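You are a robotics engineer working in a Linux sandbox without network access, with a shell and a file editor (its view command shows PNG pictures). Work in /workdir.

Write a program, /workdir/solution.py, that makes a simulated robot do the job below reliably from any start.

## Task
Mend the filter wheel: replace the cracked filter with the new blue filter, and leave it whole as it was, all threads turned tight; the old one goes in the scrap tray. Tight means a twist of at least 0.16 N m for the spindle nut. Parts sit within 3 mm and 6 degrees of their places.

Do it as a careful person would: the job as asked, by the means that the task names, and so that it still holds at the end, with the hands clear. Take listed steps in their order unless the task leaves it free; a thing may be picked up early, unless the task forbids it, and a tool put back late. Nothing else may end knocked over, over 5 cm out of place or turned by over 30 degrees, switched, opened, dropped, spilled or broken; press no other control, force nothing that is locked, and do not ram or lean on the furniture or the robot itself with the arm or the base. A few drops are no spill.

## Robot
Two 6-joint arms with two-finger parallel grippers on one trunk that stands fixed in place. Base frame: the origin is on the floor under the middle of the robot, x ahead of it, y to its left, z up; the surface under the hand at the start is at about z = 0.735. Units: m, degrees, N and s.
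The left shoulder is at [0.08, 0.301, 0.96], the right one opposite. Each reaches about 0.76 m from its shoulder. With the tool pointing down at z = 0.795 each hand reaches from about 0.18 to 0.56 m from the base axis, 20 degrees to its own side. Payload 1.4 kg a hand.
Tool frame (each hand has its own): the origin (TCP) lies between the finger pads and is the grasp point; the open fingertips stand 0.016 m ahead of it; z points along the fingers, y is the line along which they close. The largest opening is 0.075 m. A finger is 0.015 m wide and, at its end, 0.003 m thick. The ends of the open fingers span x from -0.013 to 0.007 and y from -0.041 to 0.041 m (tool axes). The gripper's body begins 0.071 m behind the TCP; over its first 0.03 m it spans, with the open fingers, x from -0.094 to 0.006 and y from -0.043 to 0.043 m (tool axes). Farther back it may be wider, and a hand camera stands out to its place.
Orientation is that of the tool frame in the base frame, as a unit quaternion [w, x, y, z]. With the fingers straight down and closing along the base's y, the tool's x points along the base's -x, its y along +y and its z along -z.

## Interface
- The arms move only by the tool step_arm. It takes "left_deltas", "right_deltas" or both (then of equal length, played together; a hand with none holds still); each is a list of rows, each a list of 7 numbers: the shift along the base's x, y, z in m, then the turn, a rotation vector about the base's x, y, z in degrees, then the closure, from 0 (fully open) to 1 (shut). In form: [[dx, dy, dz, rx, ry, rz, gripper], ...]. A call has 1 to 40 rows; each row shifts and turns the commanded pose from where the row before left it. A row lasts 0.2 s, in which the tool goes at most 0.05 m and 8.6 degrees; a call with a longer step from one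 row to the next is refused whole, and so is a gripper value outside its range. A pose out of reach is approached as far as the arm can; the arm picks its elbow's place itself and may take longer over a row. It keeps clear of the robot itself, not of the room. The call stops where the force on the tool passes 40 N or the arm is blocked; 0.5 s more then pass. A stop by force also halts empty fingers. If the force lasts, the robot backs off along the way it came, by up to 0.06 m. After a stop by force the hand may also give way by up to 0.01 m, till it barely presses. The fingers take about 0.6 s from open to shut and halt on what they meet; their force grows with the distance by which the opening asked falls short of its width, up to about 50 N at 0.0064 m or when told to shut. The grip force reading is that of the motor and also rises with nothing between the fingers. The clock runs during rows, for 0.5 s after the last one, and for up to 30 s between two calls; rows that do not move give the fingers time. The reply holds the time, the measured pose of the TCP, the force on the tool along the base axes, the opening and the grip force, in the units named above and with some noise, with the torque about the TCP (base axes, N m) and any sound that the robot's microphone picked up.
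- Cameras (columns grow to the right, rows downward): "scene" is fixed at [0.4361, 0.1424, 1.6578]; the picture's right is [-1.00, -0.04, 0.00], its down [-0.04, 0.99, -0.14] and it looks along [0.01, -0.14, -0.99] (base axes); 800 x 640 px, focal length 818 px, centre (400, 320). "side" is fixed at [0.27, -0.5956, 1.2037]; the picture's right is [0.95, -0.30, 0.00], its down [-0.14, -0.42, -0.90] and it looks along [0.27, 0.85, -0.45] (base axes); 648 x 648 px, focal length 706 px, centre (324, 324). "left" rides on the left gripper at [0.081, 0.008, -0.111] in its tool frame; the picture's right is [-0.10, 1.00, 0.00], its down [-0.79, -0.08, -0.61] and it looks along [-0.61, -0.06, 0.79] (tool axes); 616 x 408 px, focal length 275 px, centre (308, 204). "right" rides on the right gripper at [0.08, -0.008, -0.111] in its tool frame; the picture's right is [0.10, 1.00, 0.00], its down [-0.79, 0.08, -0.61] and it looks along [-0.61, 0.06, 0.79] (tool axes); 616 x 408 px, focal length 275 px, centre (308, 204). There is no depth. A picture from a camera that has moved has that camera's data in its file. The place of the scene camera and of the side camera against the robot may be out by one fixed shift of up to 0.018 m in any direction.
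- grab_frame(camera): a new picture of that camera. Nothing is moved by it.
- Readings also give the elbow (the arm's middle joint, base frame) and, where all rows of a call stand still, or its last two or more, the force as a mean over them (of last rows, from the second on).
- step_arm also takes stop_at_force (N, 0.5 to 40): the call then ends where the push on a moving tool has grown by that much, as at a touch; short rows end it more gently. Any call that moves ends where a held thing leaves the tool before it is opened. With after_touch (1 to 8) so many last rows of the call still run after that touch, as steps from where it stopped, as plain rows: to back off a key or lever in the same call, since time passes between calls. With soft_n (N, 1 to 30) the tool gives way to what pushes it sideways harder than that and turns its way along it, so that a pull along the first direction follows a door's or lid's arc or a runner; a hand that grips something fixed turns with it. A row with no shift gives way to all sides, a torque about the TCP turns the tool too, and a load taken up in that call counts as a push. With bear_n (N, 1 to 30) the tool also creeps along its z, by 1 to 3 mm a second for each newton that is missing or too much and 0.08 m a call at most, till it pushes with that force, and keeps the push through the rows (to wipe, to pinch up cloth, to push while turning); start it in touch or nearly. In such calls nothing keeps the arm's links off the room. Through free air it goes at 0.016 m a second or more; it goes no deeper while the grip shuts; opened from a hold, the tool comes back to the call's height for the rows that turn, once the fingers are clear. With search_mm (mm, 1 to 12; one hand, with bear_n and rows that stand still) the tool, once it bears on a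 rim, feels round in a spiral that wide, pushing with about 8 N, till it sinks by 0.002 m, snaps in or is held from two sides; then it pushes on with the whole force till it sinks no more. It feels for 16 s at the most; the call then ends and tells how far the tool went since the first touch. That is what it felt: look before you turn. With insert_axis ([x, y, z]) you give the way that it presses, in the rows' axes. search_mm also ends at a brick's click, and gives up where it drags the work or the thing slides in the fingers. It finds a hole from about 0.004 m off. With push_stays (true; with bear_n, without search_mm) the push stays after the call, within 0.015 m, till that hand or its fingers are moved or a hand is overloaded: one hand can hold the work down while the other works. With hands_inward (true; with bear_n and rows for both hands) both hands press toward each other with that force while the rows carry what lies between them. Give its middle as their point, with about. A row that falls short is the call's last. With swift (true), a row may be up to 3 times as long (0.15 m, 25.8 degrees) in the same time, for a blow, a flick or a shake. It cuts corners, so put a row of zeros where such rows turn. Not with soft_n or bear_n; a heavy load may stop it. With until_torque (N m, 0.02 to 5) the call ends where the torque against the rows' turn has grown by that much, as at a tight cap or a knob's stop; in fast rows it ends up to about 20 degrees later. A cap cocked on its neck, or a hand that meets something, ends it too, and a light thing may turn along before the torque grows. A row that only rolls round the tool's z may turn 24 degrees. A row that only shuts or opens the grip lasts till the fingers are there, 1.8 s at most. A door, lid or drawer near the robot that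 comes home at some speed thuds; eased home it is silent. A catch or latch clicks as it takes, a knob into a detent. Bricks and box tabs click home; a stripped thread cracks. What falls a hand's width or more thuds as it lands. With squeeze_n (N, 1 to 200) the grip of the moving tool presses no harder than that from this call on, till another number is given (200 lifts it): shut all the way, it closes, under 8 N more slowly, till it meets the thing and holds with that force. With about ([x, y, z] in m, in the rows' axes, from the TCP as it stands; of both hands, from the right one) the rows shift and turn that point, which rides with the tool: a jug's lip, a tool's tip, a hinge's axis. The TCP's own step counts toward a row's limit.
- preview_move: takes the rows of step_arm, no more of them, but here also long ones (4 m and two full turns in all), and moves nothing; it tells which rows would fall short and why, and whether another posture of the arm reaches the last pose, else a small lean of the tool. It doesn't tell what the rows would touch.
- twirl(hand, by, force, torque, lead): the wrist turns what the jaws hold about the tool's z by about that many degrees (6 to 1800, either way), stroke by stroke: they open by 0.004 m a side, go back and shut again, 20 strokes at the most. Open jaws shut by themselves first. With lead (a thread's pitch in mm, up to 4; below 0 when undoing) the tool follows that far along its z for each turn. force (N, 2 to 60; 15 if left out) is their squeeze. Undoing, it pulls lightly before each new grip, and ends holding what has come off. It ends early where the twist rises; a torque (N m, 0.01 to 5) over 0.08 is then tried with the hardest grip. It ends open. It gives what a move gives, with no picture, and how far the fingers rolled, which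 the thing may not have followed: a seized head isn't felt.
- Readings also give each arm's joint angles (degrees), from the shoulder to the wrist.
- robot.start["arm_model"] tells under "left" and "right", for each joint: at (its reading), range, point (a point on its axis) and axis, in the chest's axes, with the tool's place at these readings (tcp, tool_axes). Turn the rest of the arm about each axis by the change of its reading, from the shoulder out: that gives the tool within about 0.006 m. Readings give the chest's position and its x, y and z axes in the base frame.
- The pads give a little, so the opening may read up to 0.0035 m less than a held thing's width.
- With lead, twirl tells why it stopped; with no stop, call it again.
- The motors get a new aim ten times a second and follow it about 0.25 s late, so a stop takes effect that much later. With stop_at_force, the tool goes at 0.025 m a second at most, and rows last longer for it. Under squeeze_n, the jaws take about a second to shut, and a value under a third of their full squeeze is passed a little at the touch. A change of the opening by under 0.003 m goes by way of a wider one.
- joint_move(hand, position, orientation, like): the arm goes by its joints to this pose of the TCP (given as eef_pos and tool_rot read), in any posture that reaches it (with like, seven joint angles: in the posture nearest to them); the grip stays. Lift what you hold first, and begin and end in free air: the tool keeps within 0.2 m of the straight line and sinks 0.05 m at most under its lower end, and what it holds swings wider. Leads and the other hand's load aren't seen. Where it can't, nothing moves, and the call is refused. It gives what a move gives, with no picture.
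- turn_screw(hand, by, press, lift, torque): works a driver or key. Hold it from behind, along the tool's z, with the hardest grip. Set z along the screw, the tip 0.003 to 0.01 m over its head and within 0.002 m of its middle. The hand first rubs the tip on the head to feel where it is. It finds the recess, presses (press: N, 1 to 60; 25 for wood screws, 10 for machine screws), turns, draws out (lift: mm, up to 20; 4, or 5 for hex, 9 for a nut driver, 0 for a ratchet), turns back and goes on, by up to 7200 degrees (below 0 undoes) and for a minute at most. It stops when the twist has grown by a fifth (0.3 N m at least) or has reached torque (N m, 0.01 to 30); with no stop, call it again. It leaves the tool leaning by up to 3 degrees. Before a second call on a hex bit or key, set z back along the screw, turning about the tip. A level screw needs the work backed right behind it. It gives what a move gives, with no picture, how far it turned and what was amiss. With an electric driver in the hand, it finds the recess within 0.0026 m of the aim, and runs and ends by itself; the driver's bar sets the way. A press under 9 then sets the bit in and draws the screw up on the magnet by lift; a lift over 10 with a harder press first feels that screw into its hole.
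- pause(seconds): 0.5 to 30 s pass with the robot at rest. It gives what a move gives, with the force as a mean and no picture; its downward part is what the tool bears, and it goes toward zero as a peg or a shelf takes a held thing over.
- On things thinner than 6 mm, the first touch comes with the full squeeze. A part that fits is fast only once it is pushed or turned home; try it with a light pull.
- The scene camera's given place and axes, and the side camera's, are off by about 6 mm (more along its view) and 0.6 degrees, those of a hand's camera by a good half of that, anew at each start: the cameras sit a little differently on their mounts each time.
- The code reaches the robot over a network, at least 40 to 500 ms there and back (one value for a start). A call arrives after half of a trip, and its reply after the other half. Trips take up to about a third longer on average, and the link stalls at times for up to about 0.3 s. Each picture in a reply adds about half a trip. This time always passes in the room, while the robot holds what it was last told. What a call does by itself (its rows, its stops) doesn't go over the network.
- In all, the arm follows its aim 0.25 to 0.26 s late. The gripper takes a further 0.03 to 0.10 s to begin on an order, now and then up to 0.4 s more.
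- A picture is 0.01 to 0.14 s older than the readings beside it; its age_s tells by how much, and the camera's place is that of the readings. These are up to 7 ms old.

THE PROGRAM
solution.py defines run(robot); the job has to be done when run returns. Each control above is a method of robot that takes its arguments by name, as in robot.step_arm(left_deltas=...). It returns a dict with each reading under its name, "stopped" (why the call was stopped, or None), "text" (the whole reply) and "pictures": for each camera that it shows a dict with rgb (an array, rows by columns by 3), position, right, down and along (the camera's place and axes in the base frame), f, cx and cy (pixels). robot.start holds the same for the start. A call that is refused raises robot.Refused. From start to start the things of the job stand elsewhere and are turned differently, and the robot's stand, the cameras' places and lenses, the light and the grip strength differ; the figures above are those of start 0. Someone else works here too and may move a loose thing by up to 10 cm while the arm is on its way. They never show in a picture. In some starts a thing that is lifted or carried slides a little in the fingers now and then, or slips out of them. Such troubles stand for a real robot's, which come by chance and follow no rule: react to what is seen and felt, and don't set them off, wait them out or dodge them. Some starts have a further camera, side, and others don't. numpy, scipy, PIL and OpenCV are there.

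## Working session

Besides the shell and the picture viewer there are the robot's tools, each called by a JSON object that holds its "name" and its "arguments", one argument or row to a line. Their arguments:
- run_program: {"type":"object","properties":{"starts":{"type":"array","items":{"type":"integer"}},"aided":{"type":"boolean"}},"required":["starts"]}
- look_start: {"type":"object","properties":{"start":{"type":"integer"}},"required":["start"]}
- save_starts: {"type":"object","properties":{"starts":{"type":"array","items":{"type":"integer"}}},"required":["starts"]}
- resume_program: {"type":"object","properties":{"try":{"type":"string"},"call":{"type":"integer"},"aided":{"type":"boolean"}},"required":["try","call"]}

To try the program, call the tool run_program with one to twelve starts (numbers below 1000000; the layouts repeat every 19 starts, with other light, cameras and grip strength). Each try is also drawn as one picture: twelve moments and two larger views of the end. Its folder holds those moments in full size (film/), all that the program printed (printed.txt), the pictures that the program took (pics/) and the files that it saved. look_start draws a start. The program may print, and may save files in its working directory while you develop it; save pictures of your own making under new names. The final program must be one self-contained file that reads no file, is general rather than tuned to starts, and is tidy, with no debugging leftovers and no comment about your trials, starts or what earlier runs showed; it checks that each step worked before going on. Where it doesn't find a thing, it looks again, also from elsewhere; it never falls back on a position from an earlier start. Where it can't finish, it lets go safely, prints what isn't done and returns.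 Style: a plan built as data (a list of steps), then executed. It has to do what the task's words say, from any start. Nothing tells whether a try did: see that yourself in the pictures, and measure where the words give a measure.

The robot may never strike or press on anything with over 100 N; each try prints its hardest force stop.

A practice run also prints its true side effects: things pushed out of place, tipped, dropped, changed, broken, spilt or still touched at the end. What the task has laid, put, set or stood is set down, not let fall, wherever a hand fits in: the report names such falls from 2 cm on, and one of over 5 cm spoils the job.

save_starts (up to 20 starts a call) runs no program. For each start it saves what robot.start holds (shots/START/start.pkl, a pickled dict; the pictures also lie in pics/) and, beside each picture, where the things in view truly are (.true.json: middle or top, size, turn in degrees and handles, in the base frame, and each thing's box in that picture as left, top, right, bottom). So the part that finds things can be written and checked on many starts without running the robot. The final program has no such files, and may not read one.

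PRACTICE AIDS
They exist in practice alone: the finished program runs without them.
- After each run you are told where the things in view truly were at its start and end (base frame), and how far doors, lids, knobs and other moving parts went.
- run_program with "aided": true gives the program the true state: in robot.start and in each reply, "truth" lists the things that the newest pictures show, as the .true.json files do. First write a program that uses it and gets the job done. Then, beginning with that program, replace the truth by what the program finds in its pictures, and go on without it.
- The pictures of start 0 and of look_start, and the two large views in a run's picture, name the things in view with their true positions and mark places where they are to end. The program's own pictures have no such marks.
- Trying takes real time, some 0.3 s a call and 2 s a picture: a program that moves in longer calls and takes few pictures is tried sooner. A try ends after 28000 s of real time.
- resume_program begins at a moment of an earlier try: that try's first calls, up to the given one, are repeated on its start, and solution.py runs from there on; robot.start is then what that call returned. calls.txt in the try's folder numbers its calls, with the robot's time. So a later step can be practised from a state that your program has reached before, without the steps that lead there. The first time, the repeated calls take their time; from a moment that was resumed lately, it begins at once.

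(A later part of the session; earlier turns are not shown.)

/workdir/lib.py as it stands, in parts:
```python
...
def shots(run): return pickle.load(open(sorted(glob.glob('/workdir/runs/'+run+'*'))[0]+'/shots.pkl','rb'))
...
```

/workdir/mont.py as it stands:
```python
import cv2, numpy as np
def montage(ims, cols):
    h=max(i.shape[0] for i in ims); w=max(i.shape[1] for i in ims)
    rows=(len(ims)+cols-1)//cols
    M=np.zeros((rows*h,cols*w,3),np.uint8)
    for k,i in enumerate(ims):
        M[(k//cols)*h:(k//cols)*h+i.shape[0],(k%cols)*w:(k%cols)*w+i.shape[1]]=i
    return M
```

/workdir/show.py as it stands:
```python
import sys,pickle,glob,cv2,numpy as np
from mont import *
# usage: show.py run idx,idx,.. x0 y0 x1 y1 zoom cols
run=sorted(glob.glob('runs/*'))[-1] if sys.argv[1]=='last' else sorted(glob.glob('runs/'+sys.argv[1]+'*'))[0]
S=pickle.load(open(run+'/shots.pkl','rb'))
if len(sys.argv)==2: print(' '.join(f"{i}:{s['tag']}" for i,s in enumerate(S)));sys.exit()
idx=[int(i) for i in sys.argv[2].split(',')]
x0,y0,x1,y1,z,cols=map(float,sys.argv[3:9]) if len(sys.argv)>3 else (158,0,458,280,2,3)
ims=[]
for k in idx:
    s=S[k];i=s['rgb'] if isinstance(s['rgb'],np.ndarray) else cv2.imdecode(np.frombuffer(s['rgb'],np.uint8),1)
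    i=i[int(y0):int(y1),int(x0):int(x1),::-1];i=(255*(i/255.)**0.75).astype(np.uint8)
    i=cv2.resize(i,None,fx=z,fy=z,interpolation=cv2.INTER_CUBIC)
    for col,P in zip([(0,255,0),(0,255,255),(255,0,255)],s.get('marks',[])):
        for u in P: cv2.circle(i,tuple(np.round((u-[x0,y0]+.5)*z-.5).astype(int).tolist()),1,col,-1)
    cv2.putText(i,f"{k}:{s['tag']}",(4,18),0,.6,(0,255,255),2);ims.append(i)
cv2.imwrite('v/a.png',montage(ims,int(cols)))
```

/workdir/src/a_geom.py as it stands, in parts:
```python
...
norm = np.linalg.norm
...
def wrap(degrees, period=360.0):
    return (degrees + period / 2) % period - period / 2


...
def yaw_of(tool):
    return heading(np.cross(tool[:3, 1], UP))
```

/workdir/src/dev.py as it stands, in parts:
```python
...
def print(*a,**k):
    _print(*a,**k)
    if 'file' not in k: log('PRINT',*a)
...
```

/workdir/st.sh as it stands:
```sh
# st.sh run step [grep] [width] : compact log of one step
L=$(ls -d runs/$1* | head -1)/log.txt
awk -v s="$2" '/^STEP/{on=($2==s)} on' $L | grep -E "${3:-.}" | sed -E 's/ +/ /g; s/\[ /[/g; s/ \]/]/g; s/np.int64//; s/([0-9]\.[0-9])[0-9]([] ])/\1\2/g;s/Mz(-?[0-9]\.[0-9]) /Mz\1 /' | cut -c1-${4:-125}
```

{"name": "run_program", "arguments": {
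  "starts": [4,6,8,11,12,14,15,16,17,18,38,45],
  "aided": true
}}

```text
start 4: the program ran to its end; ended at 1018 s after 775 calls; force stops 0; side effects: none; picture: runs/026_start4/film.png
truly, at the start (base frame, m): filter module middle [0.539, 0.208, 0.786], turned -97.0 degrees; blue filter middle [0.534, 0.041, 0.744], turned 63.0 degrees; baffle ring middle [0.494, 0.214, 0.786], turned -97.0 degrees; teal filter middle [0.511, 0.172, 0.776], turned -97.0 degrees; baffle ring middle [0.511, 0.172, 0.786], turned -97.0 degrees; green filter middle [0.556, 0.166, 0.776], turned -97.0 degrees; baffle ring middle [0.556, 0.166, 0.786], turned -97.0 degrees; yellow filter middle [0.583, 0.202, 0.776], turned -97.0 degrees; baffle ring middle [0.583, 0.202, 0.786], turned -97.0 degrees; red filter middle [0.566, 0.244, 0.776], turned -97.0 degrees; baffle ring middle [0.566, 0.244, 0.786], turned -97.0 degrees; purple filter middle [0.521, 0.249, 0.776], turned -97.0 degrees; baffle ring middle [0.521, 0.249, 0.786], turned -97.0 degrees; wheel cover middle [0.539, 0.208, 0.801], turned -97.0 degrees; belt pulley middle [0.539, 0.208, 0.818], turned -97.0 degrees; spindle nut middle [0.539, 0.208, 0.834], turned -97.0 degrees
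truly, at the end (base frame, m): filter module middle [0.539, 0.208, 0.786], turned -97.0 degrees; blue filter middle [0.494, 0.213, 0.776], turned 68.0 degrees; baffle ring middle [0.494, 0.213, 0.786], turned -99.0 degrees; teal filter middle [0.512, 0.172, 0.776], turned -97.0 degrees; baffle ring middle [0.512, 0.171, 0.786], turned -98.0 degrees; green filter middle [0.556, 0.166, 0.776], turned -97.0 degrees; baffle ring middle [0.556, 0.167, 0.786], turned -97.0 degrees; yellow filter middle [0.583, 0.202, 0.776], turned -97.0 degrees; baffle ring middle [0.583, 0.202, 0.786], turned -97.0 degrees; red filter middle [0.566, 0.244, 0.776], turned -97.0 degrees; baffle ring middle [0.566, 0.243, 0.786], turned -97.0 degrees; purple filter middle [0.521, 0.249, 0.776], turned -97.0 degrees; baffle ring middle [0.521, 0.249, 0.786], turned -97.0 degrees; wheel cover middle [0.539, 0.207, 0.801], turned -98.0 degrees; belt pulley middle [0.538, 0.208, 0.818], turned -98.0 degrees; spindle nut middle [0.407, 0.303, 0.748], turned 20.0 degrees
fit spindle nut: the spindle nut slipped out of the fingers
fit spindle nut: the spindle nut is nowhere to be seen
fit spindle nut: the spindle nut is not where it was
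fit spindle nut: the spindle nut is nowhere to be seen
fit spindle nut: the spindle nut is nowhere to be seen
Not done from fit spindle nut

start 6: the program ran to its end; ended at 1301 s after 1031 calls; force stops 0; side effects: none; picture: runs/026_start6/film.png
truly, at the start (base frame, m): filter module middle [0.545, 0.126, 0.786], turned -77.0 degrees; blue filter middle [0.541, -0.026, 0.744], turned 30.0 degrees; baffle ring middle [0.502, 0.116, 0.786], turned -77.0 degrees; teal filter middle [0.532, 0.083, 0.776], turned -77.0 degrees; baffle ring middle [0.532, 0.083, 0.786], turned -77.0 degrees; green filter middle [0.576, 0.093, 0.776], turned -77.0 degrees; baffle ring middle [0.576, 0.093, 0.786], turned -77.0 degrees; yellow filter middle [0.589, 0.136, 0.776], turned -77.0 degrees; baffle ring middle [0.589, 0.136, 0.786], turned -77.0 degrees; red filter middle [0.558, 0.169, 0.776], turned -77.0 degrees; baffle ring middle [0.558, 0.169, 0.786], turned -77.0 degrees; purple filter middle [0.515, 0.159, 0.776], turned -77.0 degrees; baffle ring middle [0.515, 0.159, 0.786], turned -77.0 degrees; wheel cover middle [0.545, 0.126, 0.801], turned -77.0 degrees; belt pulley middle [0.545, 0.126, 0.818], turned -77.0 degrees; spindle nut middle [0.545, 0.126, 0.834], turned -77.0 degrees
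truly, at the end (base frame, m): filter module middle [0.545, 0.126, 0.786], turned -77.0 degrees; blue filter middle [0.501, 0.116, 0.776], turned 48.0 degrees; baffle ring middle [0.501, 0.116, 0.786], turned -175.0 degrees; teal filter middle [0.532, 0.083, 0.776], turned -77.0 degrees; baffle ring middle [0.532, 0.083, 0.786], turned -77.0 degrees; green filter middle [0.576, 0.093, 0.776], turned -77.0 degrees; baffle ring middle [0.576, 0.093, 0.786], turned -77.0 degrees; yellow filter middle [0.589, 0.136, 0.776], turned -77.0 degrees; baffle ring middle [0.589, 0.136, 0.786], turned -77.0 degrees; red filter middle [0.558, 0.169, 0.776], turned -77.0 degrees; baffle ring middle [0.558, 0.169, 0.786], turned -77.0 degrees; purple filter middle [0.515, 0.159, 0.776], turned -77.0 degrees; baffle ring middle [0.515, 0.158, 0.786], turned -77.0 degrees; wheel cover middle [0.546, 0.126, 0.801], turned -77.0 degrees; belt pulley middle [0.545, 0.125, 0.818], turned -67.0 degrees; spindle nut middle [0.545, 0.126, 0.834], turned 37.0 degrees
fit baffle ring: the baffle ring has moved
fit baffle ring: the baffle ring has moved
breakaway [-0.23 -0.37 -0.28 -0.26 -0.21 -0.19 -0.17 -0.19 -0.14 -0.12 -0.15 -0.04 -0.1  -0.06]
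Done t=1301 calls=1031 pics=253

start 8: the program ran to its end; ended at 1135 s after 858 calls; force stops 0; side effects: none; picture: runs/026_start8/film.png
truly, at the start (base frame, m): filter module middle [0.495, 0.144, 0.786], turned -87.0 degrees; blue filter middle [0.54, -0.018, 0.744], turned 46.0 degrees; baffle ring middle [0.45, 0.141, 0.786], turned -87.0 degrees; teal filter middle [0.475, 0.103, 0.776], turned -87.0 degrees; baffle ring middle [0.475, 0.103, 0.786], turned -87.0 degrees; green filter middle [0.52, 0.106, 0.776], turned -87.0 degrees; baffle ring middle [0.52, 0.106, 0.786], turned -87.0 degrees; yellow filter middle [0.54, 0.146, 0.776], turned -87.0 degrees; baffle ring middle [0.54, 0.146, 0.786], turned -87.0 degrees; red filter middle [0.516, 0.184, 0.776], turned -87.0 degrees; baffle ring middle [0.516, 0.184, 0.786], turned -87.0 degrees; purple filter middle [0.471, 0.181, 0.776], turned -87.0 degrees; baffle ring middle [0.471, 0.181, 0.786], turned -87.0 degrees; wheel cover middle [0.495, 0.144, 0.801], turned -87.0 degrees; belt pulley middle [0.495, 0.144, 0.818], turned -87.0 degrees; spindle nut middle [0.495, 0.144, 0.834], turned -87.0 degrees
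truly, at the end (base frame, m): filter module middle [0.495, 0.144, 0.786], turned -87.0 degrees; blue filter middle [0.45, 0.141, 0.776], turned 45.0 degrees; baffle ring middle [0.45, 0.141, 0.786], turned -87.0 degrees; teal filter middle [0.475, 0.104, 0.776], turned -94.0 degrees; baffle ring middle [0.475, 0.104, 0.786], turned -97.0 degrees; green filter middle [0.52, 0.106, 0.776], turned -87.0 degrees; baffle ring middle [0.52, 0.106, 0.786], turned -87.0 degrees; yellow filter middle [0.54, 0.146, 0.776], turned -87.0 degrees; baffle ring middle [0.54, 0.146, 0.786], turned -87.0 degrees; red filter middle [0.516, 0.183, 0.776], turned -87.0 degrees; baffle ring middle [0.516, 0.183, 0.786], turned -87.0 degrees; purple filter middle [0.471, 0.181, 0.776], turned -87.0 degrees; baffle ring middle [0.471, 0.181, 0.786], turned -87.0 degrees; wheel cover middle [0.495, 0.143, 0.801], turned -87.0 degrees; belt pulley middle [0.496, 0.144, 0.818], turned -87.0 degrees; spindle nut middle [0.495, 0.144, 0.834], turned 56.0 degrees
breakaway [-0.27 -0.29 -0.24 -0.21 -0.26 -0.21 -0.19 -0.18 -0.14 -0.09 -0.1  -0.07 -0.03 -0.06]
Done t=1134 calls=858 pics=196

start 11: the program ran to its end; ended at 1769 s after 1125 calls; force stops 0; side effects: none; picture: runs/026_start11/film.png
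truly, at the start (base frame, m): filter module middle [0.511, 0.062, 0.786], turned -103.0 degrees; blue filter middle [0.552, -0.119, 0.744], turned -127.0 degrees; baffle ring middle [0.468, 0.072, 0.786], turned -103.0 degrees; teal filter middle [0.481, 0.029, 0.776], turned -103.0 degrees; baffle ring middle [0.481, 0.029, 0.786], turned -103.0 degrees; green filter middle [0.525, 0.019, 0.776], turned -103.0 degrees; baffle ring middle [0.525, 0.019, 0.786], turned -103.0 degrees; yellow filter middle [0.555, 0.052, 0.776], turned -103.0 degrees; baffle ring middle [0.555, 0.052, 0.786], turned -103.0 degrees; red filter middle [0.542, 0.095, 0.776], turned -103.0 degrees; baffle ring middle [0.542, 0.095, 0.786], turned -103.0 degrees; purple filter middle [0.498, 0.105, 0.776], turned -103.0 degrees; baffle ring middle [0.498, 0.105, 0.786], turned -103.0 degrees; wheel cover middle [0.511, 0.062, 0.801], turned -103.0 degrees; belt pulley middle [0.511, 0.062, 0.818], turned -103.0 degrees; spindle nut middle [0.511, 0.062, 0.834], turned -103.0 degrees
truly, at the end (base frame, m): filter module middle [0.511, 0.062, 0.786], turned -103.0 degrees; blue filter middle [0.467, 0.072, 0.776], turned -126.0 degrees; baffle ring middle [0.467, 0.072, 0.786], turned -132.0 degrees; teal filter middle [0.481, 0.029, 0.776], turned -103.0 degrees; baffle ring middle [0.481, 0.029, 0.786], turned -103.0 degrees; green filter middle [0.525, 0.019, 0.776], turned -103.0 degrees; baffle ring middle [0.525, 0.02, 0.786], turned -103.0 degrees; yellow filter middle [0.555, 0.052, 0.776], turned -103.0 degrees; baffle ring middle [0.555, 0.052, 0.786], turned -103.0 degrees; red filter middle [0.542, 0.095, 0.776], turned -103.0 degrees; baffle ring middle [0.542, 0.095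, 0.786], turned -103.0 degrees; purple filter middle [0.498, 0.105, 0.776], turned -103.0 degrees; baffle ring middle [0.499, 0.105, 0.786], turned -103.0 degrees; wheel cover middle [0.511, 0.062, 0.801], turned -102.0 degrees; belt pulley middle [0.512, 0.062, 0.818], turned -85.0 degrees; spindle nut middle [0.511, 0.062, 0.834], turned -6.0 degrees
scrap cracked filter: the cracked filter cannot be put there as it is held
scrap cracked filter: the cracked filter is not where it was
breakaway [-0.34 -0.33 -0.22 -0.34 -0.33 -0.26 -0.21 -0.2  -0.23 -0.17 -0.14 -0.1  -0.11 -0.08]
Done t=1769 calls=1125 pics=280

start 12: the program ran to its end; ended at 1572 s after 1139 calls; force stops 0; side effects: none; picture: runs/026_start12/film.png
truly, at the start (base frame, m): filter module middle [0.537, 0.092, 0.786], turned -91.0 degrees; blue filter middle [0.541, -0.088, 0.744], turned 133.0 degrees; baffle ring middle [0.492, 0.093, 0.786], turned -91.0 degrees; teal filter middle [0.514, 0.054, 0.776], turned -91.0 degrees; baffle ring middle [0.514, 0.054, 0.786], turned -91.0 degrees; green filter middle [0.559, 0.053, 0.776], turned -91.0 degrees; baffle ring middle [0.559, 0.053, 0.786], turned -91.0 degrees; yellow filter middle [0.582, 0.092, 0.776], turned -91.0 degrees; baffle ring middle [0.582, 0.092, 0.786], turned -91.0 degrees; red filter middle [0.56, 0.131, 0.776], turned -91.0 degrees; baffle ring middle [0.56, 0.131, 0.786], turned -91.0 degrees; purple filter middle [0.515, 0.132, 0.776], turned -91.0 degrees; baffle ring middle [0.515, 0.132, 0.786], turned -91.0 degrees; wheel cover middle [0.537, 0.092, 0.801], turned -91.0 degrees; belt pulley middle [0.537, 0.092, 0.818], turned -91.0 degrees; spindle nut middle [0.537, 0.092, 0.834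], turned -91.0 degrees
truly, at the end (base frame, m): filter module middle [0.537, 0.092, 0.786], turned -91.0 degrees; blue filter middle [0.492, 0.093, 0.776], turned 133.0 degrees; baffle ring middle [0.491, 0.093, 0.786], turned -93.0 degrees; teal filter middle [0.514, 0.054, 0.776], turned -91.0 degrees; baffle ring middle [0.514, 0.054, 0.786], turned -91.0 degrees; green filter middle [0.559, 0.053, 0.776], turned -91.0 degrees; baffle ring middle [0.559, 0.054, 0.786], turned -91.0 degrees; yellow filter middle [0.582, 0.092, 0.776], turned -91.0 degrees; baffle ring middle [0.582, 0.092, 0.786], turned -91.0 degrees; red filter middle [0.56, 0.131, 0.776], turned -91.0 degrees; baffle ring middle [0.56, 0.13, 0.786], turned -91.0 degrees; purple filter middle [0.515, 0.132, 0.776], turned -91.0 degrees; baffle ring middle [0.515, 0.131, 0.786], turned -91.0 degrees; wheel cover middle [0.537, 0.092, 0.801], turned -90.0 degrees; belt pulley middle [0.538, 0.092, 0.818], turned -27.0 degrees; spindle nut middle [0.537, 0.092, 0.834], turned 19.0 degrees
set aside baffle ring: the baffle ring is not where it was
set aside baffle ring: the baffle ring is not where it was
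breakaway [-0.24 -0.35 -0.29 -0.28 -0.16 -0.25 -0.26 -0.24 -0.18 -0.15 -0.17 -0.16 -0.09 -0.12]
Done t=1572 calls=1139 pics=279

start 14: the program ran to its end; ended at 1116 s after 858 calls; force stops 0; side effects: none; picture: runs/026_start14/film.png
truly, at the start (base frame, m): filter module middle [0.434, 0.322, 0.786], turned -32.0 degrees; blue filter middle [0.52, -0.087, 0.744], turned -47.0 degrees; baffle ring middle [0.41, 0.284, 0.786], turned -32.0 degrees; teal filter middle [0.455, 0.282, 0.776], turned -32.0 degrees; baffle ring middle [0.455, 0.282, 0.786], turned -32.0 degrees; green filter middle [0.479, 0.32, 0.776], turned -32.0 degrees; baffle ring middle [0.478, 0.32, 0.786], turned -32.0 degrees; yellow filter middle [0.458, 0.36, 0.776], turned -32.0 degrees; baffle ring middle [0.458, 0.36, 0.786], turned -32.0 degrees; red filter middle [0.413, 0.362, 0.776], turned -32.0 degrees; baffle ring middle [0.413, 0.362, 0.786], turned -32.0 degrees; purple filter middle [0.389, 0.324, 0.776], turned -32.0 degrees; baffle ring middle [0.389, 0.324, 0.786], turned -32.0 degrees; wheel cover middle [0.434, 0.322, 0.801], turned -32.0 degrees; belt pulley middle [0.434, 0.322, 0.818], turned -32.0 degrees; spindle nut middle [0.434, 0.322, 0.834], turned -32.0 degrees
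truly, at the end (base frame, m): filter module middle [0.434, 0.322, 0.786], turned -32.0 degrees; blue filter middle [0.409, 0.284, 0.776], turned -48.0 degrees; baffle ring middle [0.409, 0.284, 0.786], turned -33.0 degrees; teal filter middle [0.454, 0.282, 0.776], turned -32.0 degrees; baffle ring middle [0.454, 0.282, 0.786], turned -32.0 degrees; green filter middle [0.478, 0.32, 0.776], turned -32.0 degrees; baffle ring middle [0.478, 0.32, 0.786], turned -32.0 degrees; yellow filter middle [0.457, 0.36, 0.776], turned -32.0 degrees; baffle ring middle [0.457, 0.36, 0.786], turned -32.0 degrees; red filter middle [0.412, 0.362, 0.776], turned -32.0 degrees; baffle ring middle [0.413, 0.361, 0.786], turned -32.0 degrees; purple filter middle [0.389, 0.324, 0.776], turned -32.0 degrees; baffle ring middle [0.389, 0.324, 0.786], turned -32.0 degrees; wheel cover middle [0.434, 0.322, 0.801], turned -32.0 degrees; belt pulley middle [0.434, 0.322, 0.818], turned -32.0 degrees; spindle nut middle [0.434, 0.322, 0.834], turned 103.0 degrees
set aside spindle nut: the spindle nut slipped out of the fingers
breakaway [-0.3  -0.3  -0.32 -0.34 -0.24 -0.33 -0.28 -0.18 -0.23 -0.15 -0.11 -0.05 -0.1  -0.08]
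Done t=1116 calls=858 pics=197

start 15: the program ran to its end; ended at 1144 s after 760 calls; force stops 0; side effects: none; picture: runs/026_start15/film.png
truly, at the start (base frame, m): filter module middle [0.435, 0.244, 0.786], turned -96.0 degrees; blue filter middle [0.543, -0.017, 0.744], turned -7.0 degrees; baffle ring middle [0.391, 0.249, 0.786], turned -96.0 degrees; teal filter middle [0.409, 0.208, 0.776], turned -96.0 degrees; baffle ring middle [0.409, 0.208, 0.786], turned -96.0 degrees; green filter middle [0.454, 0.203, 0.776], turned -96.0 degrees; baffle ring middle [0.454, 0.203, 0.786], turned -96.0 degrees; yellow filter middle [0.48, 0.24, 0.776], turned -96.0 degrees; baffle ring middle [0.48, 0.24, 0.786], turned -96.0 degrees; red filter middle [0.462, 0.281, 0.776], turned -96.0 degrees; baffle ring middle [0.462, 0.281, 0.786], turned -96.0 degrees; purple filter middle [0.417, 0.285, 0.776], turned -96.0 degrees; baffle ring middle [0.417, 0.285, 0.786], turned -96.0 degrees; wheel cover middle [0.435, 0.244, 0.801], turned -96.0 degrees; belt pulley middle [0.435, 0.244, 0.818], turned -96.0 degrees; spindle nut middle [0.435, 0.244, 0.834], turned -96.0 degrees
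truly, at the end (base frame, m): filter module middle [0.435, 0.244, 0.786], turned -96.0 degrees; blue filter middle [0.39, 0.248, 0.776], turned -8.0 degrees; baffle ring middle [0.39, 0.248, 0.786], turned -97.0 degrees; teal filter middle [0.409, 0.208, 0.776], turned -96.0 degrees; baffle ring middle [0.409, 0.208, 0.786], turned -96.0 degrees; green filter middle [0.454, 0.203, 0.776], turned -96.0 degrees; baffle ring middle [0.453, 0.204, 0.786], turned -96.0 degrees; yellow filter middle [0.48, 0.24, 0.776], turned -96.0 degrees; baffle ring middle [0.48, 0.24, 0.786], turned -96.0 degrees; red filter middle [0.461, 0.281, 0.776], turned -96.0 degrees; baffle ring middle [0.461, 0.281, 0.786], turned -96.0 degrees; purple filter middle [0.417, 0.285, 0.776], turned -96.0 degrees; baffle ring middle [0.417, 0.285, 0.786], turned -96.0 degrees; wheel cover middle [0.435, 0.244, 0.801], turned -96.0 degrees; belt pulley middle [0.435, 0.244, 0.818], turned -175.0 degrees; spindle nut middle [0.435, 0.244, 0.834], turned 32.0 degrees
fit belt pulley: the belt pulley has moved
breakaway [-0.34 -0.33 -0.29 -0.28 -0.25 -0.25 -0.27 -0.24 -0.26 -0.14 -0.19 -0.11 -0.14 -0.01]
Done t=1144 calls=760 pics=169

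start 16: the program ran to its end; ended at 1069 s after 902 calls; force stops 0; side effects: none; picture: runs/026_start16/film.png
truly, at the start (base frame, m): filter module middle [0.481, 0.211, 0.786], turned -115.0 degrees; blue filter middle [0.666, 0.096, 0.744], turned -72.0 degrees; baffle ring middle [0.44, 0.229, 0.786], turned -115.0 degrees; teal filter middle [0.445, 0.185, 0.776], turned -115.0 degrees; baffle ring middle [0.445, 0.185, 0.786], turned -115.0 degrees; green filter middle [0.486, 0.166, 0.776], turned -115.0 degrees; baffle ring middle [0.486, 0.166, 0.786], turned -115.0 degrees; yellow filter middle [0.522, 0.192, 0.776], turned -115.0 degrees; baffle ring middle [0.522, 0.192, 0.786], turned -115.0 degrees; red filter middle [0.518, 0.237, 0.776], turned -115.0 degrees; baffle ring middle [0.518, 0.237, 0.786], turned -115.0 degrees; purple filter middle [0.477, 0.256, 0.776], turned -115.0 degrees; baffle ring middle [0.477, 0.255, 0.786], turned -115.0 degrees; wheel cover middle [0.481, 0.211, 0.801], turned -115.0 degrees; belt pulley middle [0.481, 0.211, 0.818], turned -115.0 degrees; spindle nut middle [0.481, 0.211, 0.834], turned -115.0 degrees
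truly, at the end (base frame, m): filter module middle [0.481, 0.211, 0.786], turned -115.0 degrees; blue filter middle [0.44, 0.23, 0.776], turned -102.0 degrees; baffle ring middle [0.44, 0.23, 0.786], turned -122.0 degrees; teal filter middle [0.445, 0.185, 0.776], turned -114.0 degrees; baffle ring middle [0.445, 0.185, 0.786], turned -115.0 degrees; baffle ring middle [0.486, 0.166, 0.786], turned -115.0 degrees; yellow filter middle [0.522, 0.192, 0.776], turned -114.0 degrees; baffle ring middle [0.522, 0.192, 0.786], turned -115.0 degrees; red filter middle [0.518, 0.237, 0.776], turned -115.0 degrees; baffle ring middle [0.518, 0.237, 0.786], turned -114.0 degrees; purple filter middle [0.477, 0.255, 0.776], turned -115.0 degrees; baffle ring middle [0.477, 0.255, 0.786], turned -114.0 degrees; wheel cover middle [0.482, 0.21, 0.801], turned -114.0 degrees; belt pulley middle [0.482, 0.211, 0.818], turned -114.0 degrees; spindle nut middle [0.481, 0.211, 0.834], turned 28.0 degrees; cracked filter middle [0.638, -0.017, 0.748], turned -95.0 degrees
scrap cracked filter: the cracked filter is not where it was
breakaway [-0.27 -0.35 -0.33 -0.27 -0.26 -0.14 -0.16 -0.18 -0.18 -0.11 -0.1  -0.12 -0.07 -0.06]
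Done t=1069 calls=902 pics=214

start 17: the program ran to its end; ended at 1072 s after 792 calls; force stops 0; side effects: none; picture: runs/026_start17/film.png
truly, at the start (base frame, m): filter module middle [0.407, 0.19, 0.786], turned -89.0 degrees; blue filter middle [0.631, 0.137, 0.744], turned -133.0 degrees; baffle ring middle [0.362, 0.19, 0.786], turned -89.0 degrees; teal filter middle [0.385, 0.151, 0.776], turned -89.0 degrees; baffle ring middle [0.385, 0.151, 0.786], turned -89.0 degrees; green filter middle [0.43, 0.151, 0.776], turned -89.0 degrees; baffle ring middle [0.43, 0.151, 0.786], turned -90.0 degrees; yellow filter middle [0.452, 0.191, 0.776], turned -89.0 degrees; baffle ring middle [0.452, 0.191, 0.786], turned -89.0 degrees; red filter middle [0.429, 0.229, 0.776], turned -89.0 degrees; baffle ring middle [0.429, 0.229, 0.786], turned -89.0 degrees; purple filter middle [0.384, 0.229, 0.776], turned -89.0 degrees; baffle ring middle [0.385, 0.229, 0.786], turned -89.0 degrees; wheel cover middle [0.407, 0.19, 0.801], turned -89.0 degrees; belt pulley middle [0.407, 0.19, 0.818], turned -89.0 degrees; spindle nut middle [0.407, 0.19, 0.834], turned -89.0 degrees
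truly, at the end (base frame, m): filter module middle [0.407, 0.19, 0.786], turned -89.0 degrees; blue filter middle [0.362, 0.19, 0.776], turned -133.0 degrees; baffle ring middle [0.362, 0.19, 0.786], turned -89.0 degrees; teal filter middle [0.385, 0.151, 0.776], turned -89.0 degrees; baffle ring middle [0.385, 0.151, 0.786], turned -89.0 degrees; green filter middle [0.43, 0.152, 0.776], turned -90.0 degrees; baffle ring middle [0.43, 0.152, 0.786], turned -90.0 degrees; yellow filter middle [0.452, 0.191, 0.776], turned -89.0 degrees; baffle ring middle [0.452, 0.191, 0.786], turned -90.0 degrees; red filter middle [0.429, 0.229, 0.776], turned -90.0 degrees; baffle ring middle [0.429, 0.229, 0.786], turned -89.0 degrees; purple filter middle [0.384, 0.229, 0.776], turned -90.0 degrees; baffle ring middle [0.385, 0.228, 0.786], turned -90.0 degrees; wheel cover middle [0.408, 0.19, 0.801], turned -89.0 degrees; belt pulley middle [0.407, 0.19, 0.818], turned -90.0 degrees; spindle nut middle [0.407, 0.19, 0.834], turned 57.0 degrees
breakaway [-0.22 -0.38 -0.23 -0.25 -0.23 -0.19 -0.13 -0.15 -0.16 -0.13 -0.07 -0.09 -0.04 -0.08]
Done t=1072 calls=792 pics=178

start 18: the program ran to its end; ended at 1769 s after 1289 calls; force stops 0; side effects: none; picture: runs/026_start18/film.png
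truly, at the start (base frame, m): filter module middle [0.457, 0.169, 0.786], turned -85.0 degrees; blue filter middle [0.535, -0.04, 0.744], turned 107.0 degrees; baffle ring middle [0.412, 0.165, 0.786], turned -85.0 degrees; teal filter middle [0.438, 0.128, 0.776], turned -85.0 degrees; baffle ring middle [0.438, 0.128, 0.786], turned -85.0 degrees; green filter middle [0.483, 0.132, 0.776], turned -85.0 degrees; baffle ring middle [0.483, 0.132, 0.786], turned -85.0 degrees; yellow filter middle [0.502, 0.173, 0.776], turned -85.0 degrees; baffle ring middle [0.502, 0.173, 0.786], turned -85.0 degrees; red filter middle [0.476, 0.21, 0.776], turned -85.0 degrees; baffle ring middle [0.476, 0.21, 0.786], turned -85.0 degrees; purple filter middle [0.431, 0.206, 0.776], turned -85.0 degrees; baffle ring middle [0.431, 0.206, 0.786], turned -85.0 degrees; wheel cover middle [0.457, 0.169, 0.801], turned -85.0 degrees; belt pulley middle [0.457, 0.169, 0.818], turned -85.0 degrees; spindle nut middle [0.457, 0.169, 0.834], turned -85.0 degrees
truly, at the end (base frame, m): filter module middle [0.457, 0.169, 0.786], turned -85.0 degrees; blue filter middle [0.412, 0.165, 0.776], turned 137.0 degrees; baffle ring middle [0.411, 0.165, 0.786], turned -84.0 degrees; teal filter middle [0.438, 0.128, 0.776], turned -95.0 degrees; baffle ring middle [0.442, 0.152, 0.782], turned 165.0 degrees; green filter middle [0.483, 0.132, 0.776], turned -85.0 degrees; baffle ring middle [0.482, 0.132, 0.786], turned -85.0 degrees; yellow filter middle [0.502, 0.173, 0.776], turned -85.0 degrees; baffle ring middle [0.502, 0.173, 0.786], turned -85.0 degrees; red filter middle [0.476, 0.21, 0.776], turned -85.0 degrees; baffle ring middle [0.475, 0.21, 0.786], turned -84.0 degrees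; purple filter middle [0.431, 0.206, 0.776], turned -85.0 degrees; baffle ring middle [0.431, 0.205, 0.786], turned -85.0 degrees; wheel cover middle [0.389, -0.035, 0.745], turned -80.0 degrees; belt pulley middle [0.425, 0.407, 0.742], turned -85.0 degrees; spindle nut middle [0.357, 0.357, 0.744], turned 25.0 degrees
fit wheel cover: the wheel cover does not go onto its seat
fit wheel cover: the wheel cover does not go onto its seat
fit wheel cover: the wheel cover does not go onto its seat
fit wheel cover: the wheel cover does not go onto its seat
fit wheel cover: the wheel cover does not go onto its seat
Not done from fit wheel cover

start 38: the program ran to its end; ended at 1437 s after 996 calls; force stops 0; side effects: none; picture: runs/026_start38/film.png
truly, at the start (base frame, m): filter module middle [0.49, 0.202, 0.786], turned -94.0 degrees; blue filter middle [0.583, 0.045, 0.744], turned -150.0 degrees; baffle ring middle [0.445, 0.205, 0.786], turned -94.0 degrees; teal filter middle [0.465, 0.165, 0.776], turned -94.0 degrees; baffle ring middle [0.465, 0.165, 0.786], turned -94.0 degrees; green filter middle [0.51, 0.162, 0.776], turned -94.0 degrees; baffle ring middle [0.51, 0.162, 0.786], turned -94.0 degrees; yellow filter middle [0.535, 0.199, 0.776], turned -94.0 degrees; baffle ring middle [0.535, 0.199, 0.786], turned -94.0 degrees; red filter middle [0.515, 0.239, 0.776], turned -94.0 degrees; baffle ring middle [0.515, 0.239, 0.786], turned -94.0 degrees; purple filter middle [0.47, 0.242, 0.776], turned -94.0 degrees; baffle ring middle [0.47, 0.242, 0.786], turned -94.0 degrees; wheel cover middle [0.49, 0.202, 0.801], turned -94.0 degrees; belt pulley middle [0.49, 0.202, 0.818], turned -94.0 degrees; spindle nut middle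 [0.49, 0.202, 0.834], turned -94.0 degrees
truly, at the end (base frame, m): filter module middle [0.49, 0.202, 0.786], turned -94.0 degrees; blue filter middle [0.444, 0.204, 0.776], turned -151.0 degrees; baffle ring middle [0.444, 0.204, 0.786], turned -63.0 degrees; teal filter middle [0.465, 0.164, 0.776], turned -93.0 degrees; baffle ring middle [0.465, 0.164, 0.786], turned -92.0 degrees; green filter middle [0.51, 0.162, 0.776], turned -93.0 degrees; baffle ring middle [0.51, 0.162, 0.786], turned -93.0 degrees; yellow filter middle [0.535, 0.199, 0.776], turned -93.0 degrees; baffle ring middle [0.535, 0.199, 0.786], turned -93.0 degrees; red filter middle [0.515, 0.239, 0.776], turned -93.0 degrees; baffle ring middle [0.515, 0.239, 0.786], turned -93.0 degrees; purple filter middle [0.47, 0.243, 0.776], turned -94.0 degrees; baffle ring middle [0.47, 0.243, 0.786], turned -93.0 degrees; wheel cover middle [0.489, 0.202, 0.801], turned -94.0 degrees; belt pulley middle [0.489, 0.202, 0.818], turned -95.0 degrees; spindle nut middle [0.49, 0.202, 0.834], turned 44.0 degrees
set aside baffle ring: the baffle ring is not where it was
scrap cracked filter: the cracked filter is not where it was
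scrap cracked filter: the cracked filter is not where it was
scrap cracked filter: the cracked filter is not where it was
breakaway [-0.22 -0.31 -0.34 -0.29 -0.3  -0.21 -0.18 -0.26 -0.2  -0.16 -0.15 -0.12 -0.09 -0.08]
Done t=1437 calls=996 pics=243

start 45: the program ran to its end; ended at 1015 s after 804 calls; force stops 0; side effects: none; picture: runs/026_start45/film.png
truly, at the start (base frame, m): filter module middle [0.528, 0.209, 0.786], turned -24.0 degrees; blue filter middle [0.381, 0.11, 0.744], turned 146.0 degrees; baffle ring middle [0.51, 0.167, 0.786], turned -24.0 degrees; teal filter middle [0.555, 0.172, 0.776], turned -24.0 degrees; baffle ring middle [0.555, 0.172, 0.786], turned -24.0 degrees; green filter middle [0.573, 0.213, 0.776], turned -24.0 degrees; baffle ring middle [0.573, 0.213, 0.786], turned -24.0 degrees; yellow filter middle [0.547, 0.25, 0.776], turned -24.0 degrees; baffle ring middle [0.547, 0.25, 0.786], turned -24.0 degrees; red filter middle [0.502, 0.245, 0.776], turned -24.0 degrees; baffle ring middle [0.502, 0.245, 0.786], turned -24.0 degrees; purple filter middle [0.484, 0.204, 0.776], turned -24.0 degrees; baffle ring middle [0.484, 0.204, 0.786], turned -24.0 degrees; wheel cover middle [0.528, 0.209, 0.801], turned -24.0 degrees; belt pulley middle [0.528, 0.209, 0.818], turned -24.0 degrees; spindle nut middle [0.528, 0.209, 0.834], turned -24.0 degrees
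truly, at the end (base frame, m): filter module middle [0.528, 0.209, 0.786], turned -24.0 degrees; blue filter middle [0.51, 0.167, 0.776], turned 145.0 degrees; baffle ring middle [0.509, 0.168, 0.786], turned -24.0 degrees; teal filter middle [0.555, 0.172, 0.776], turned -24.0 degrees; baffle ring middle [0.555, 0.173, 0.786], turned -24.0 degrees; green filter middle [0.573, 0.214, 0.776], turned -24.0 degrees; baffle ring middle [0.573, 0.214, 0.786], turned -24.0 degrees; yellow filter middle [0.547, 0.25, 0.776], turned -24.0 degrees; baffle ring middle [0.547, 0.25, 0.786], turned -24.0 degrees; red filter middle [0.502, 0.245, 0.776], turned -24.0 degrees; baffle ring middle [0.502, 0.245, 0.786], turned -24.0 degrees; purple filter middle [0.484, 0.204, 0.776], turned -24.0 degrees; baffle ring middle [0.484, 0.204, 0.786], turned -24.0 degrees; wheel cover middle [0.529, 0.208, 0.801], turned -24.0 degrees; belt pulley middle [0.528, 0.208, 0.818], turned -24.0 degrees; spindle nut middle [0.528, 0.209, 0.834], turned 119.0 degrees
breakaway [-0.34 -0.33 -0.31 -0.31 -0.31 -0.3  -0.24 -0.16 -0.17 -0.16 -0.18 -0.12 -0.07 -0.07]
Done t=1015 calls=804 pics=189
```

```bash
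cd /workdir && sh st.sh 026_start4 11 "." 135 | grep -v "fit locate_seated\|near share" | awk '/take_hold/{on=1} on' | head -24; echo; sh st.sh 026_start14 2 "." 135 | grep -v "fit locate_seated\|near share" | head -14;  sh st.sh 026_start14 1 "." 135 | tail -2; python3 slides.py 026; python3 - <<'EOF'
from lib import *
for r in '026_start4','026_start14':
    S=shots(r)
    print(r,[(k,t['centre'],t['tilt']) for k,s in enumerate(S) if s['tag']=='s:pictures' for t in s['truth'] if t['name']=='spindle nut'][-3:])
EOF
```

```text
 651 look#164 left take_hold
 fit take_hold share1.0 n64 d[0.0 -0.2 0.2] turn[-0. 0.1 0.]
 652 t835 l pick n5 cmd[-0.0 -0.0 20.1] got[1.0 -0.3 18.7] at[-167.7 140.2 38.2] y-0 l13 F[0.9 0. -1.7] Mz0.0 w25.0
 653 t837 l travel n10 cmd[165.7 -141.8 114.5] got[97.9 -81.0 65.9] at[-69.8 59.2 104.1] y-0 l13 F[5.6 -1.2 -0.6] Mz0.0 w0.0 STOP stopp
PRINT fit spindle nut: the spindle nut slipped out of the fingers
 654 t838 l jaws n1 cmd[0. 0. 0.] got[-0.6 0.0 0.0] at[-70.4 59.2 104.1] y-0 l13 F[-0.8 0. -0.3] Mz0.0 w34.3
 655 t842 l recover n12 cmd[-0.2 0.0 56.0] got[0.0 0.2 53.9] at[-70.4 59.5 158.0] y-0 l13 F[-0.1 -0.9 -0.9] Mz0.0 w34.3
 656 t844 l travel n10 cmd[-185.8 144.3 85.7] got[-182.1 140.2 88.0] at[-252.5 199.7 246.1] y0 l0 F[3.4 0.3 0.8] Mz0.0 w34.3
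 657 look#165 scene pictures
 spindle nut NOT FOUND [0.18, 0.2, 0.27, 0.51, 0.48, 0.53, 0.35, 0.2]
 658 look#166 side pictures
 spindle nut NOT FOUND [0.17, 0.18, 0.6, 0.36, 0.36, 0.31, 0.3, 0.3]
 659 t847 l jaws n1 cmd[0. 0. 0.] got[0.1 0.3 0.4] at[-252.4 200.1 246.5] y0 l0 F[-1.3 -0.3 -0.9] Mz0.0 w74.6
 660 t851 l travel n15 cmd[109.0 -345.7 21.1] got[105.3 -336.3 19.1] at[-147.0 -136.2 265.7] y-35 l27 F[-4. 2.7 -2.] Mz0.0 w74.6
 661 look#167 left pictures
 spindle nut NOT FOUND [0.0, 0.3, 0.43, 0.43, 0.42, 0.38, 0.39, 0.2]
 662 t852 l jaws n1 cmd[0. 0. 0.] got[-0.2 -0.8 0.2] at[-147.3 -137.0 266.0] y-35 l27 F[-1.8 0.2 -1.3] Mz0.0 w74.6
 663 t855 l travel n8 cmd[-46.9 181.0 -1.2] got[-46.3 177.9 -1.3] at[-193.6 40.9 264.7] y-10 l24 F[4.1 -0.4 1.2] Mz-0.0 w74.6
 664 look#168 left pictures
 spindle nut NOT FOUND [0.41, 0.42, 0.43, 0.35, 0.33, 0.51, 0.46, 0.4]
 665 t856 l jaws n1 cmd[0. 0. 0.] got[-0.2 0. -0.2] at[-194.6 39.9 265.2] y-10 l24 F[2.1 -0.9 1.3] Mz-0.0 w74.6
 666 t858 l travel n5 cmd[-60.3 62.9 -22.9] got[-57.7 61.8 -21.5] at[-252.3 101.8 243.6] y10 l0 F[-3.2 -0.6 -1.9] Mz0.0 w74.6
 667 look#169 left pictures
 spindle nut NOT FOUND [0.26, 0.38, 0.57, 0.33, 0.36, 0.36, 0.51, 0.2]

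STEP 2 set aside spindle nut call 183 real 444s
 184 t289 l travel n8 cmd[-106.0 155.3 -59.8] got[-104.8 148.6 -58.0] at[-106.7 146.5 86.9] y65 l10 F[-1.8 -1.8 2.2] Mz0.0 w24.5
 185 t290 l travel n2 cmd[-0.0 -0.2 -21.4] got[0.4 -0.7 -21.1] at[-106.3 145.8 65.8] y64 l10 F[-4.6 -1.9 0.1] Mz-0.0 w12.9
PRINT set aside spindle nut: the spindle nut slipped out of the fingers
 186 t291 l jaws n1 cmd[0. 0. 0.] got[-0.2 0.0 -0.1] at[-106.5 145.9 65.6] y64 l10 F[-1.1 -1.2 -0.4] Mz-0.0 w33.7
 187 t294 l recover n14 cmd[-0.0 -0. 70.2] got[-0.2 -0.3 68.1] at[-106.8 145.5 133.8] y64 l10 F[-1.4 -1.4 -2.1] Mz0.0 w33.7
 188 t297 l travel n10 cmd[-58.7 -58.8 109.7] got[-59.2 -56.3 112.7] at[-166.0 89.1 246.5] y1 l0 F[3.1 1.2 0.5] Mz0.0 w33.7
 189 look#35 scene pictures
 spindle nut share0.8 n81 tries1 d[-1.3 -0.3 -45.4] turn[-0.0 -0.1 0.]
 182 t284 l feel n1 cmd[-0. -0. 2.] got[-0.6 -0.3 2.3] at[-1.9 -2.3 125.7] y64 l10 F[-0.9 0.4 -2.2] Mz-0.0 w24.5
 183 t286 l unscrew n5 cmd[-0.0 -0. 20.0] got[0.0 0.1 19.2] at[-1.9 -2.1 145.0] y64 l10 F[-4.5 0. -2.] Mz-0.0 w24.5
runs/026_start11
runs/026_start12
  #221 l:line_up spindle nut d[ 0.22 -0.34 -2.35] dyaw0.7 tilt0->0
runs/026_start14
runs/026_start15
runs/026_start16
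runs/026_start17
runs/026_start18
  #104 l:line_up baffle ring d[ 0.31 -0.66  0.34] dyaw0.2 tilt0->4
  #249 l:sink wheel cover d[ 0.35  0.19 -0.42] dyaw1.8 tilt0->4
  #261 l:sink wheel cover d[ 0.36  0.44 -0.94] dyaw1.7 tilt0->4
runs/026_start38
  #151 l:sink wheel cover d[ 1.75 -0.34 -1.27] dyaw-4.8 tilt0->0
runs/026_start4
runs/026_start45
runs/026_start6
runs/026_start8
026_start4 [(188, [0.407, 0.303, 0.748], 90), (197, [0.407, 0.303, 0.748], 90), (198, [0.407, 0.303, 0.748], 90)]
026_start14 [(0, [0.434, 0.322, 0.834], 0), (4, [0.434, 0.322, 0.834], 0), (35, [0.328, 0.47, 0.744], 0)]
```

```bash
cd /workdir && cat > nb.py <<'EOF'
from lib import *
# when do the neighbours (other filters / rings) change?
for run in sorted(glob.glob('runs/'+sys.argv[1]+'*')):
    S=pickle.load(open(run+'/shots.pkl','rb'));last={};out=[]
    T0=S[0]['truth'];F={t['name'].split()[0]:np.array(t['centre'][:2]) for t in T0 if t['name'].endswith(' filter') and t['name'].split()[0] in('teal','green','yellow','red','purple')}
    for k,s in enumerate(S):
        for c,p in F.items():
            R=[t for t in s['truth'] if t['name']=='baffle ring']
            if not R: continue
            t=min(R,key=lambda t:norm(np.array(t['centre'][:2])-p))
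            if norm(np.array(t['centre'][:2])-p)>.03: continue
            cur=(t['yaw'],t['centre'][2],t['tilt'])
            if c in last and (abs(wrap(cur[0]-last[c][0]))>2.5 or abs(cur[1]-last[c][1])>.0015 or abs(cur[2]-last[c][2])>2): out.append(f"#{k} step{s['step']} {s['tag']} {c} {last[c]}->{cur} y{yaw_of(s['tool']) if s['tool'] is not None else 0:.0f}")
            last[c]=cur
    if out: print(run,*out[:6],sep='\n  ')
EOF
python3 nb.py 026; python3 nb.py 025; grep "choose\|STEP" runs/026_start18/log.txt | sed -E 's/ +/ /g; s/np.int64//' | cut -c1-110 | head -24
```

```text
runs/026_start18
  #91 step7 l:line_up teal (-85.0, 0.786, 0)->(162.0, 0.783, 90) y-10
  #171 step9 l:sink teal (164.0, 0.782, 90)->(161.0, 0.782, 90) y-60
  #184 step9 l:sink teal (161.0, 0.782, 90)->(164.0, 0.782, 90) y-50
  #245 step9 l:sink teal (162.0, 0.782, 90)->(165.0, 0.782, 90) y-0
runs/026_start8
  #93 step7 l:line_up teal (-87.0, 0.786, 0)->(-97.0, 0.786, 0) y-20
STEP 0 survey scrap tray, new filter call 0 real 0s
STEP 1 unscrew spindle nut call 16 real 25s
STEP 2 set aside spindle nut call 183 real 497s
STEP 3 set aside belt pulley call 206 real 517s
 choose belt pulley [0.46 0.17]->[0.43 0.41]: (np.float64(3.099126758870498), ('left', (0), 10)) 0.8s
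STEP 4 set aside wheel cover call 242 real 549s
 choose wheel cover [0.46 0.17]->[0.31 0. ]: (np.float64(3.613013801476338), ('left', (-50), 10)) 1.2s
STEP 5 set aside baffle ring call 280 real 586s
 choose baffle ring [0.42 0.17]->[0.3 0.31]: (np.float64(5.453652667501252), ('left', (0), 10)) 1.7s
STEP 6 scrap cracked filter call 318 real 619s
 choose cracked filter [0.42 0.17]->[ 0.59 -0.15]: (inf, None) 1.3s
 choose cracked filter [0.42 0.17]->[0.42 0. ]: (np.float64(4.497783982971235), ('left', (-70), 10)) 1.9s
 choose cracked filter [0.42 0. ]->[ 0.59 -0.15]: (np.float64(4.313865208284758), ('right', (30), 22)) 1.7s
 choose cracked filter [0.42 0. ]->[ 0.59 -0.15]: (np.float64(4.314222476027743), ('right', (30), 22)) 2.3s
STEP 7 fit new filter call 407 real 694s
 choose new filter [ 0.54 -0.04]->[0.42 0.17]: (np.float64(7.213592440975031), ('left', (-40), 25)) 1.1s
STEP 8 fit baffle ring call 444 real 730s
 choose baffle ring [0.3 0.31]->[0.42 0.17]: (np.float64(5.453665122697807), ('left', (0), 10)) 1.6s
STEP 9 fit wheel cover call 478 real 763s
 choose wheel cover [0.31 0. ]->[0.46 0.17]: (np.float64(3.4928373488984876), ('left', (-50), 10)) 1.1s
 choose wheel cover [ 0.35 -0.03]->[0.46 0.17]: (np.float64(3.631942353933178), ('left', (-60), 10)) 1.1s
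 choose wheel cover [ 0.32 -0.06]->[0.46 0.17]: (np.float64(3.7732719368383174), ('left', (-50), 13)) 1.1s
 choose wheel cover [ 0.35 -0.03]->[0.46 0.17]: (np.float64(3.8529360675941176), ('left', (-60), 13)) 1.1s
 choose wheel cover [ 0.32 -0.06]->[0.46 0.17]: (np.float64(4.014908201098704), ('left', (0), 10)) 1.1s
```

```bash
cd /workdir && sh st.sh 026_start18 6 "." 120 | grep -v "near share" | sed -n 4,34p; python3 show.py 026_start18 | tr ' ' '\n' | sed -n 58,72p | tr '\n' ' '
```

```text
 choose cracked filter [0.4 0.]->[0.5 -0.1]: (np.float64(4.313865208284758), ('right', (30), 22)) 1.7s
 319 t484 l jaws n1 cmd[0. 0. 0.] got[0.3 0.7 0.2] at[-164.1 139.9 50.8] y-0 l13 F[0.5 0.7 -0.8] Mz0.0 w38.6
 320 t487 l travel n10 cmd[120.3 -140.8 61.5] got[118.0 -142.2 61.8] at[-46.1 -2.3 112.7] y-70 l10 F[2.7 0. -0.3] Mz0.0 
 321 look#63 left close_in
 fit locate_seated share0.7 n43 d[-0.1 -0.1 0.8] turn[1.2 0.0 -0.]
 322 t489 l close_in n3 cmd[0.3 -1.9 -23.9] got[0.3 -1.8 -23.7] at[-45.0 -2.6 88.6] y-70 l10 F[-4.8 2. 0.5] Mz-0.0 w34.8
 323 look#64 left close_in
 fit locate_seated share0.6 n37 d[-0.1 -0.2 -0.2] turn[1.2 0.0 -0.0]
 324 t491 l close_in n2 cmd[-0.1 -0.3 -12.8] got[0.4 -0.2 -11.3] at[-44.5 -2.6 77.7] y-70 l10 F[-0.9 0.2 1.] Mz0.0 w34.8
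 325 look#65 left close_in
 fit locate_seated share0.7 n39 d[-0.0 -0.3 -0.4] turn[1.4 -0.0 0.]
 326 t493 l close_in n4 cmd[-0.0 0.6 -12.4] got[0.0 -0. -12.2] at[-45.0 -3.4 65.0] y-70 l10 F[0.9 0.3 0.9] Mz0.0 w34.8
 327 look#66 left close_in
 fit locate_seated share0.7 n38 d[-0.2 -0.3 -0.0] turn[1.7 0.3 0.]
 328 t495 l close_in n2 cmd[-0.2 0.8 -7.2] got[-0.9 1.3 -7.6] at[-45.9 -2.3 57.3] y-70 l10 F[-3.3 2.1 0.4] Mz-0.0 w34.8
 329 look#67 left close_in
 fit locate_seated share0.6 n38 d[-0.3 0.1 0.6] turn[-0.4 -0.6 -0.0]
 330 t496 l close_in n1 cmd[0.7 0.1 0.7] got[0.6 -0.2 0.5] at[-45.6 -3.2 57.9] y-70 l10 F[-1.6 0.8 0.6] Mz0.0 w34.8
 331 look#68 left close_in
 fit locate_seated share0.7 n40 d[-0.5 0.1 -0.0] turn[-0.5 0.0 -0.]
 332 t498 l jaws n1 cmd[0. 0. 0.] got[0.1 0. -0.] at[-45.4 -3.3 57.8] y-70 l10 F[-0.7 0.4 0.4] Mz-0.0 w23.6
 333 look#69 left take_hold
 fit take_hold share0.8 n27 d[-0.7 0.8 0.6] turn[-0.1 -0.0 0.]
 334 t501 l pick n6 cmd[0.0 -0.0 25.0] got[0.4 0.2 23.4] at[-44.9 -3.0 81.2] y-70 l10 F[0.4 -0.8 -1.8] Mz0.0 w23.6
 335 t502 l travel n1 cmd[0.0 -0.0 18.2] got[-0.3 0.5 18.2] at[-45.2 -2.5 99.4] y-70 l10 F[2.6 -1.2 -2.7] Mz0.0 w23.6
 336 t504 l travel n7 cmd[5.4 -166.7 0.1] got[4.9 -168.2 1.9] at[-40.3 -170.8 101.3] y-70 l10 F[0. 1.1 0.2] Mz-0.0 w23.6
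 337 t506 l travel n3 cmd[-0.3 0.4 -32.0] got[-0.2 -0.0 -31.6] at[-40.5 -170.8 69.7] y-70 l10 F[-2.9 2.8 0.9] Mz-0.0 w23
 338 look#70 left set_down
 belief-truth blue filter [-116.6 39.7 45.3] tilt0/0.3
 fit mind_grip share0.5 n31 d[-0.0 -0.3 -0.1] turn[-0.1 0.0 -0.]
 339 t507 l set_down n2 cmd[-1.1 3.1 -13.9] got[-1.0 3.1 -14.6] at[-41.6 -167.6 55.0] y-70 l8 F[-4.8 4. -0.1] Mz-0.0 w23
57:l:close_in 58:l:close_in 59:l:close_in 60:l:take_hold 61:l:set_down 62:l:transfer 63:l:close_in 64:l:close_in 65:l:close_in 66:l:close_in 67:l:close_in 68:l:close_in 69:l:take_hold 70:l:set_down 71:l:transfer 
```

```bash
cd /workdir && python3 show.py 026_start18 54,63,65,67,69,91 178 30 438 290 2 3; sh st.sh 026_start18 6 "." 120 | grep -A1 "travel" | sed -n 1,2p;  sh st.sh 026_start18 7 "." 120 | grep " l " | sed -n 7,14p
```

```text
 320 t487 l travel n10 cmd[120.3 -140.8 61.5] got[118.0 -142.2 61.8] at[-46.1 -2.3 112.7] y-70 l10 F[2.7 0. -0.3] Mz0.0 
 321 look#63 left close_in
 420 t613 l close_in n1 cmd[0.4 0.4 -0.8] got[0.8 0.4 -0.9] at[77.9 -211.0 27.1] y-40 l25 F[-2.4 2.6 0.4] Mz-0.0 w33.6
 422 t615 l jaws n1 cmd[0. 0. 0.] got[0.1 0. -0.1] at[78.1 -211.0 26.9] y-40 l25 F[-4.6 3.5 0.2] Mz0.0 w23.8
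 424 t617 l pick n5 cmd[-0.0 0.0 20.] got[0.1 -0.1 18.0] at[78.2 -211.2 45.0] y-40 l25 F[4.4 -3. -1.3] Mz0.0 w23.8
 425 t619 l travel n4 cmd[-0.1 0.0 60.] got[-0.6 0.2 39.5] at[77.6 -210.9 84.5] y-40 l25 F[0.1 -0.3 0.5] Mz0.0 w23.8 | l
 426 t621 l travel n10 cmd[-123.6 206.1 19.5] got[-124.9 208.6 19.0] at[-47.3 -2.3 103.6] y-10 l24 F[4.2 -1.9 -0.5] Mz-0
 427 t622 l travel n1 cmd[1.2 -0.9 -12.0] got[0.4 -0.5 -11.9] at[-46.9 -2.8 91.7] y-10 l23 F[-1.2 1.5 0.7] Mz-0.0 w23.8
 429 t624 l line_up n4 cmd[1.1 -2.2 -17.2] got[1.5 -3.1 -16.5] at[-45.5 -4.1 75.7] y-10 l24 F[-3.8 1.7 1.3] Mz-0.0 w23.8
 431 t626 l line_up n2 cmd[-0.4 0.8 -5.9] got[0.1 -0. -5.8] at[-45.2 -4.0 69.6] y-10 l24 F[0. 0.5 0.5] Mz-0.0 w23.8
```

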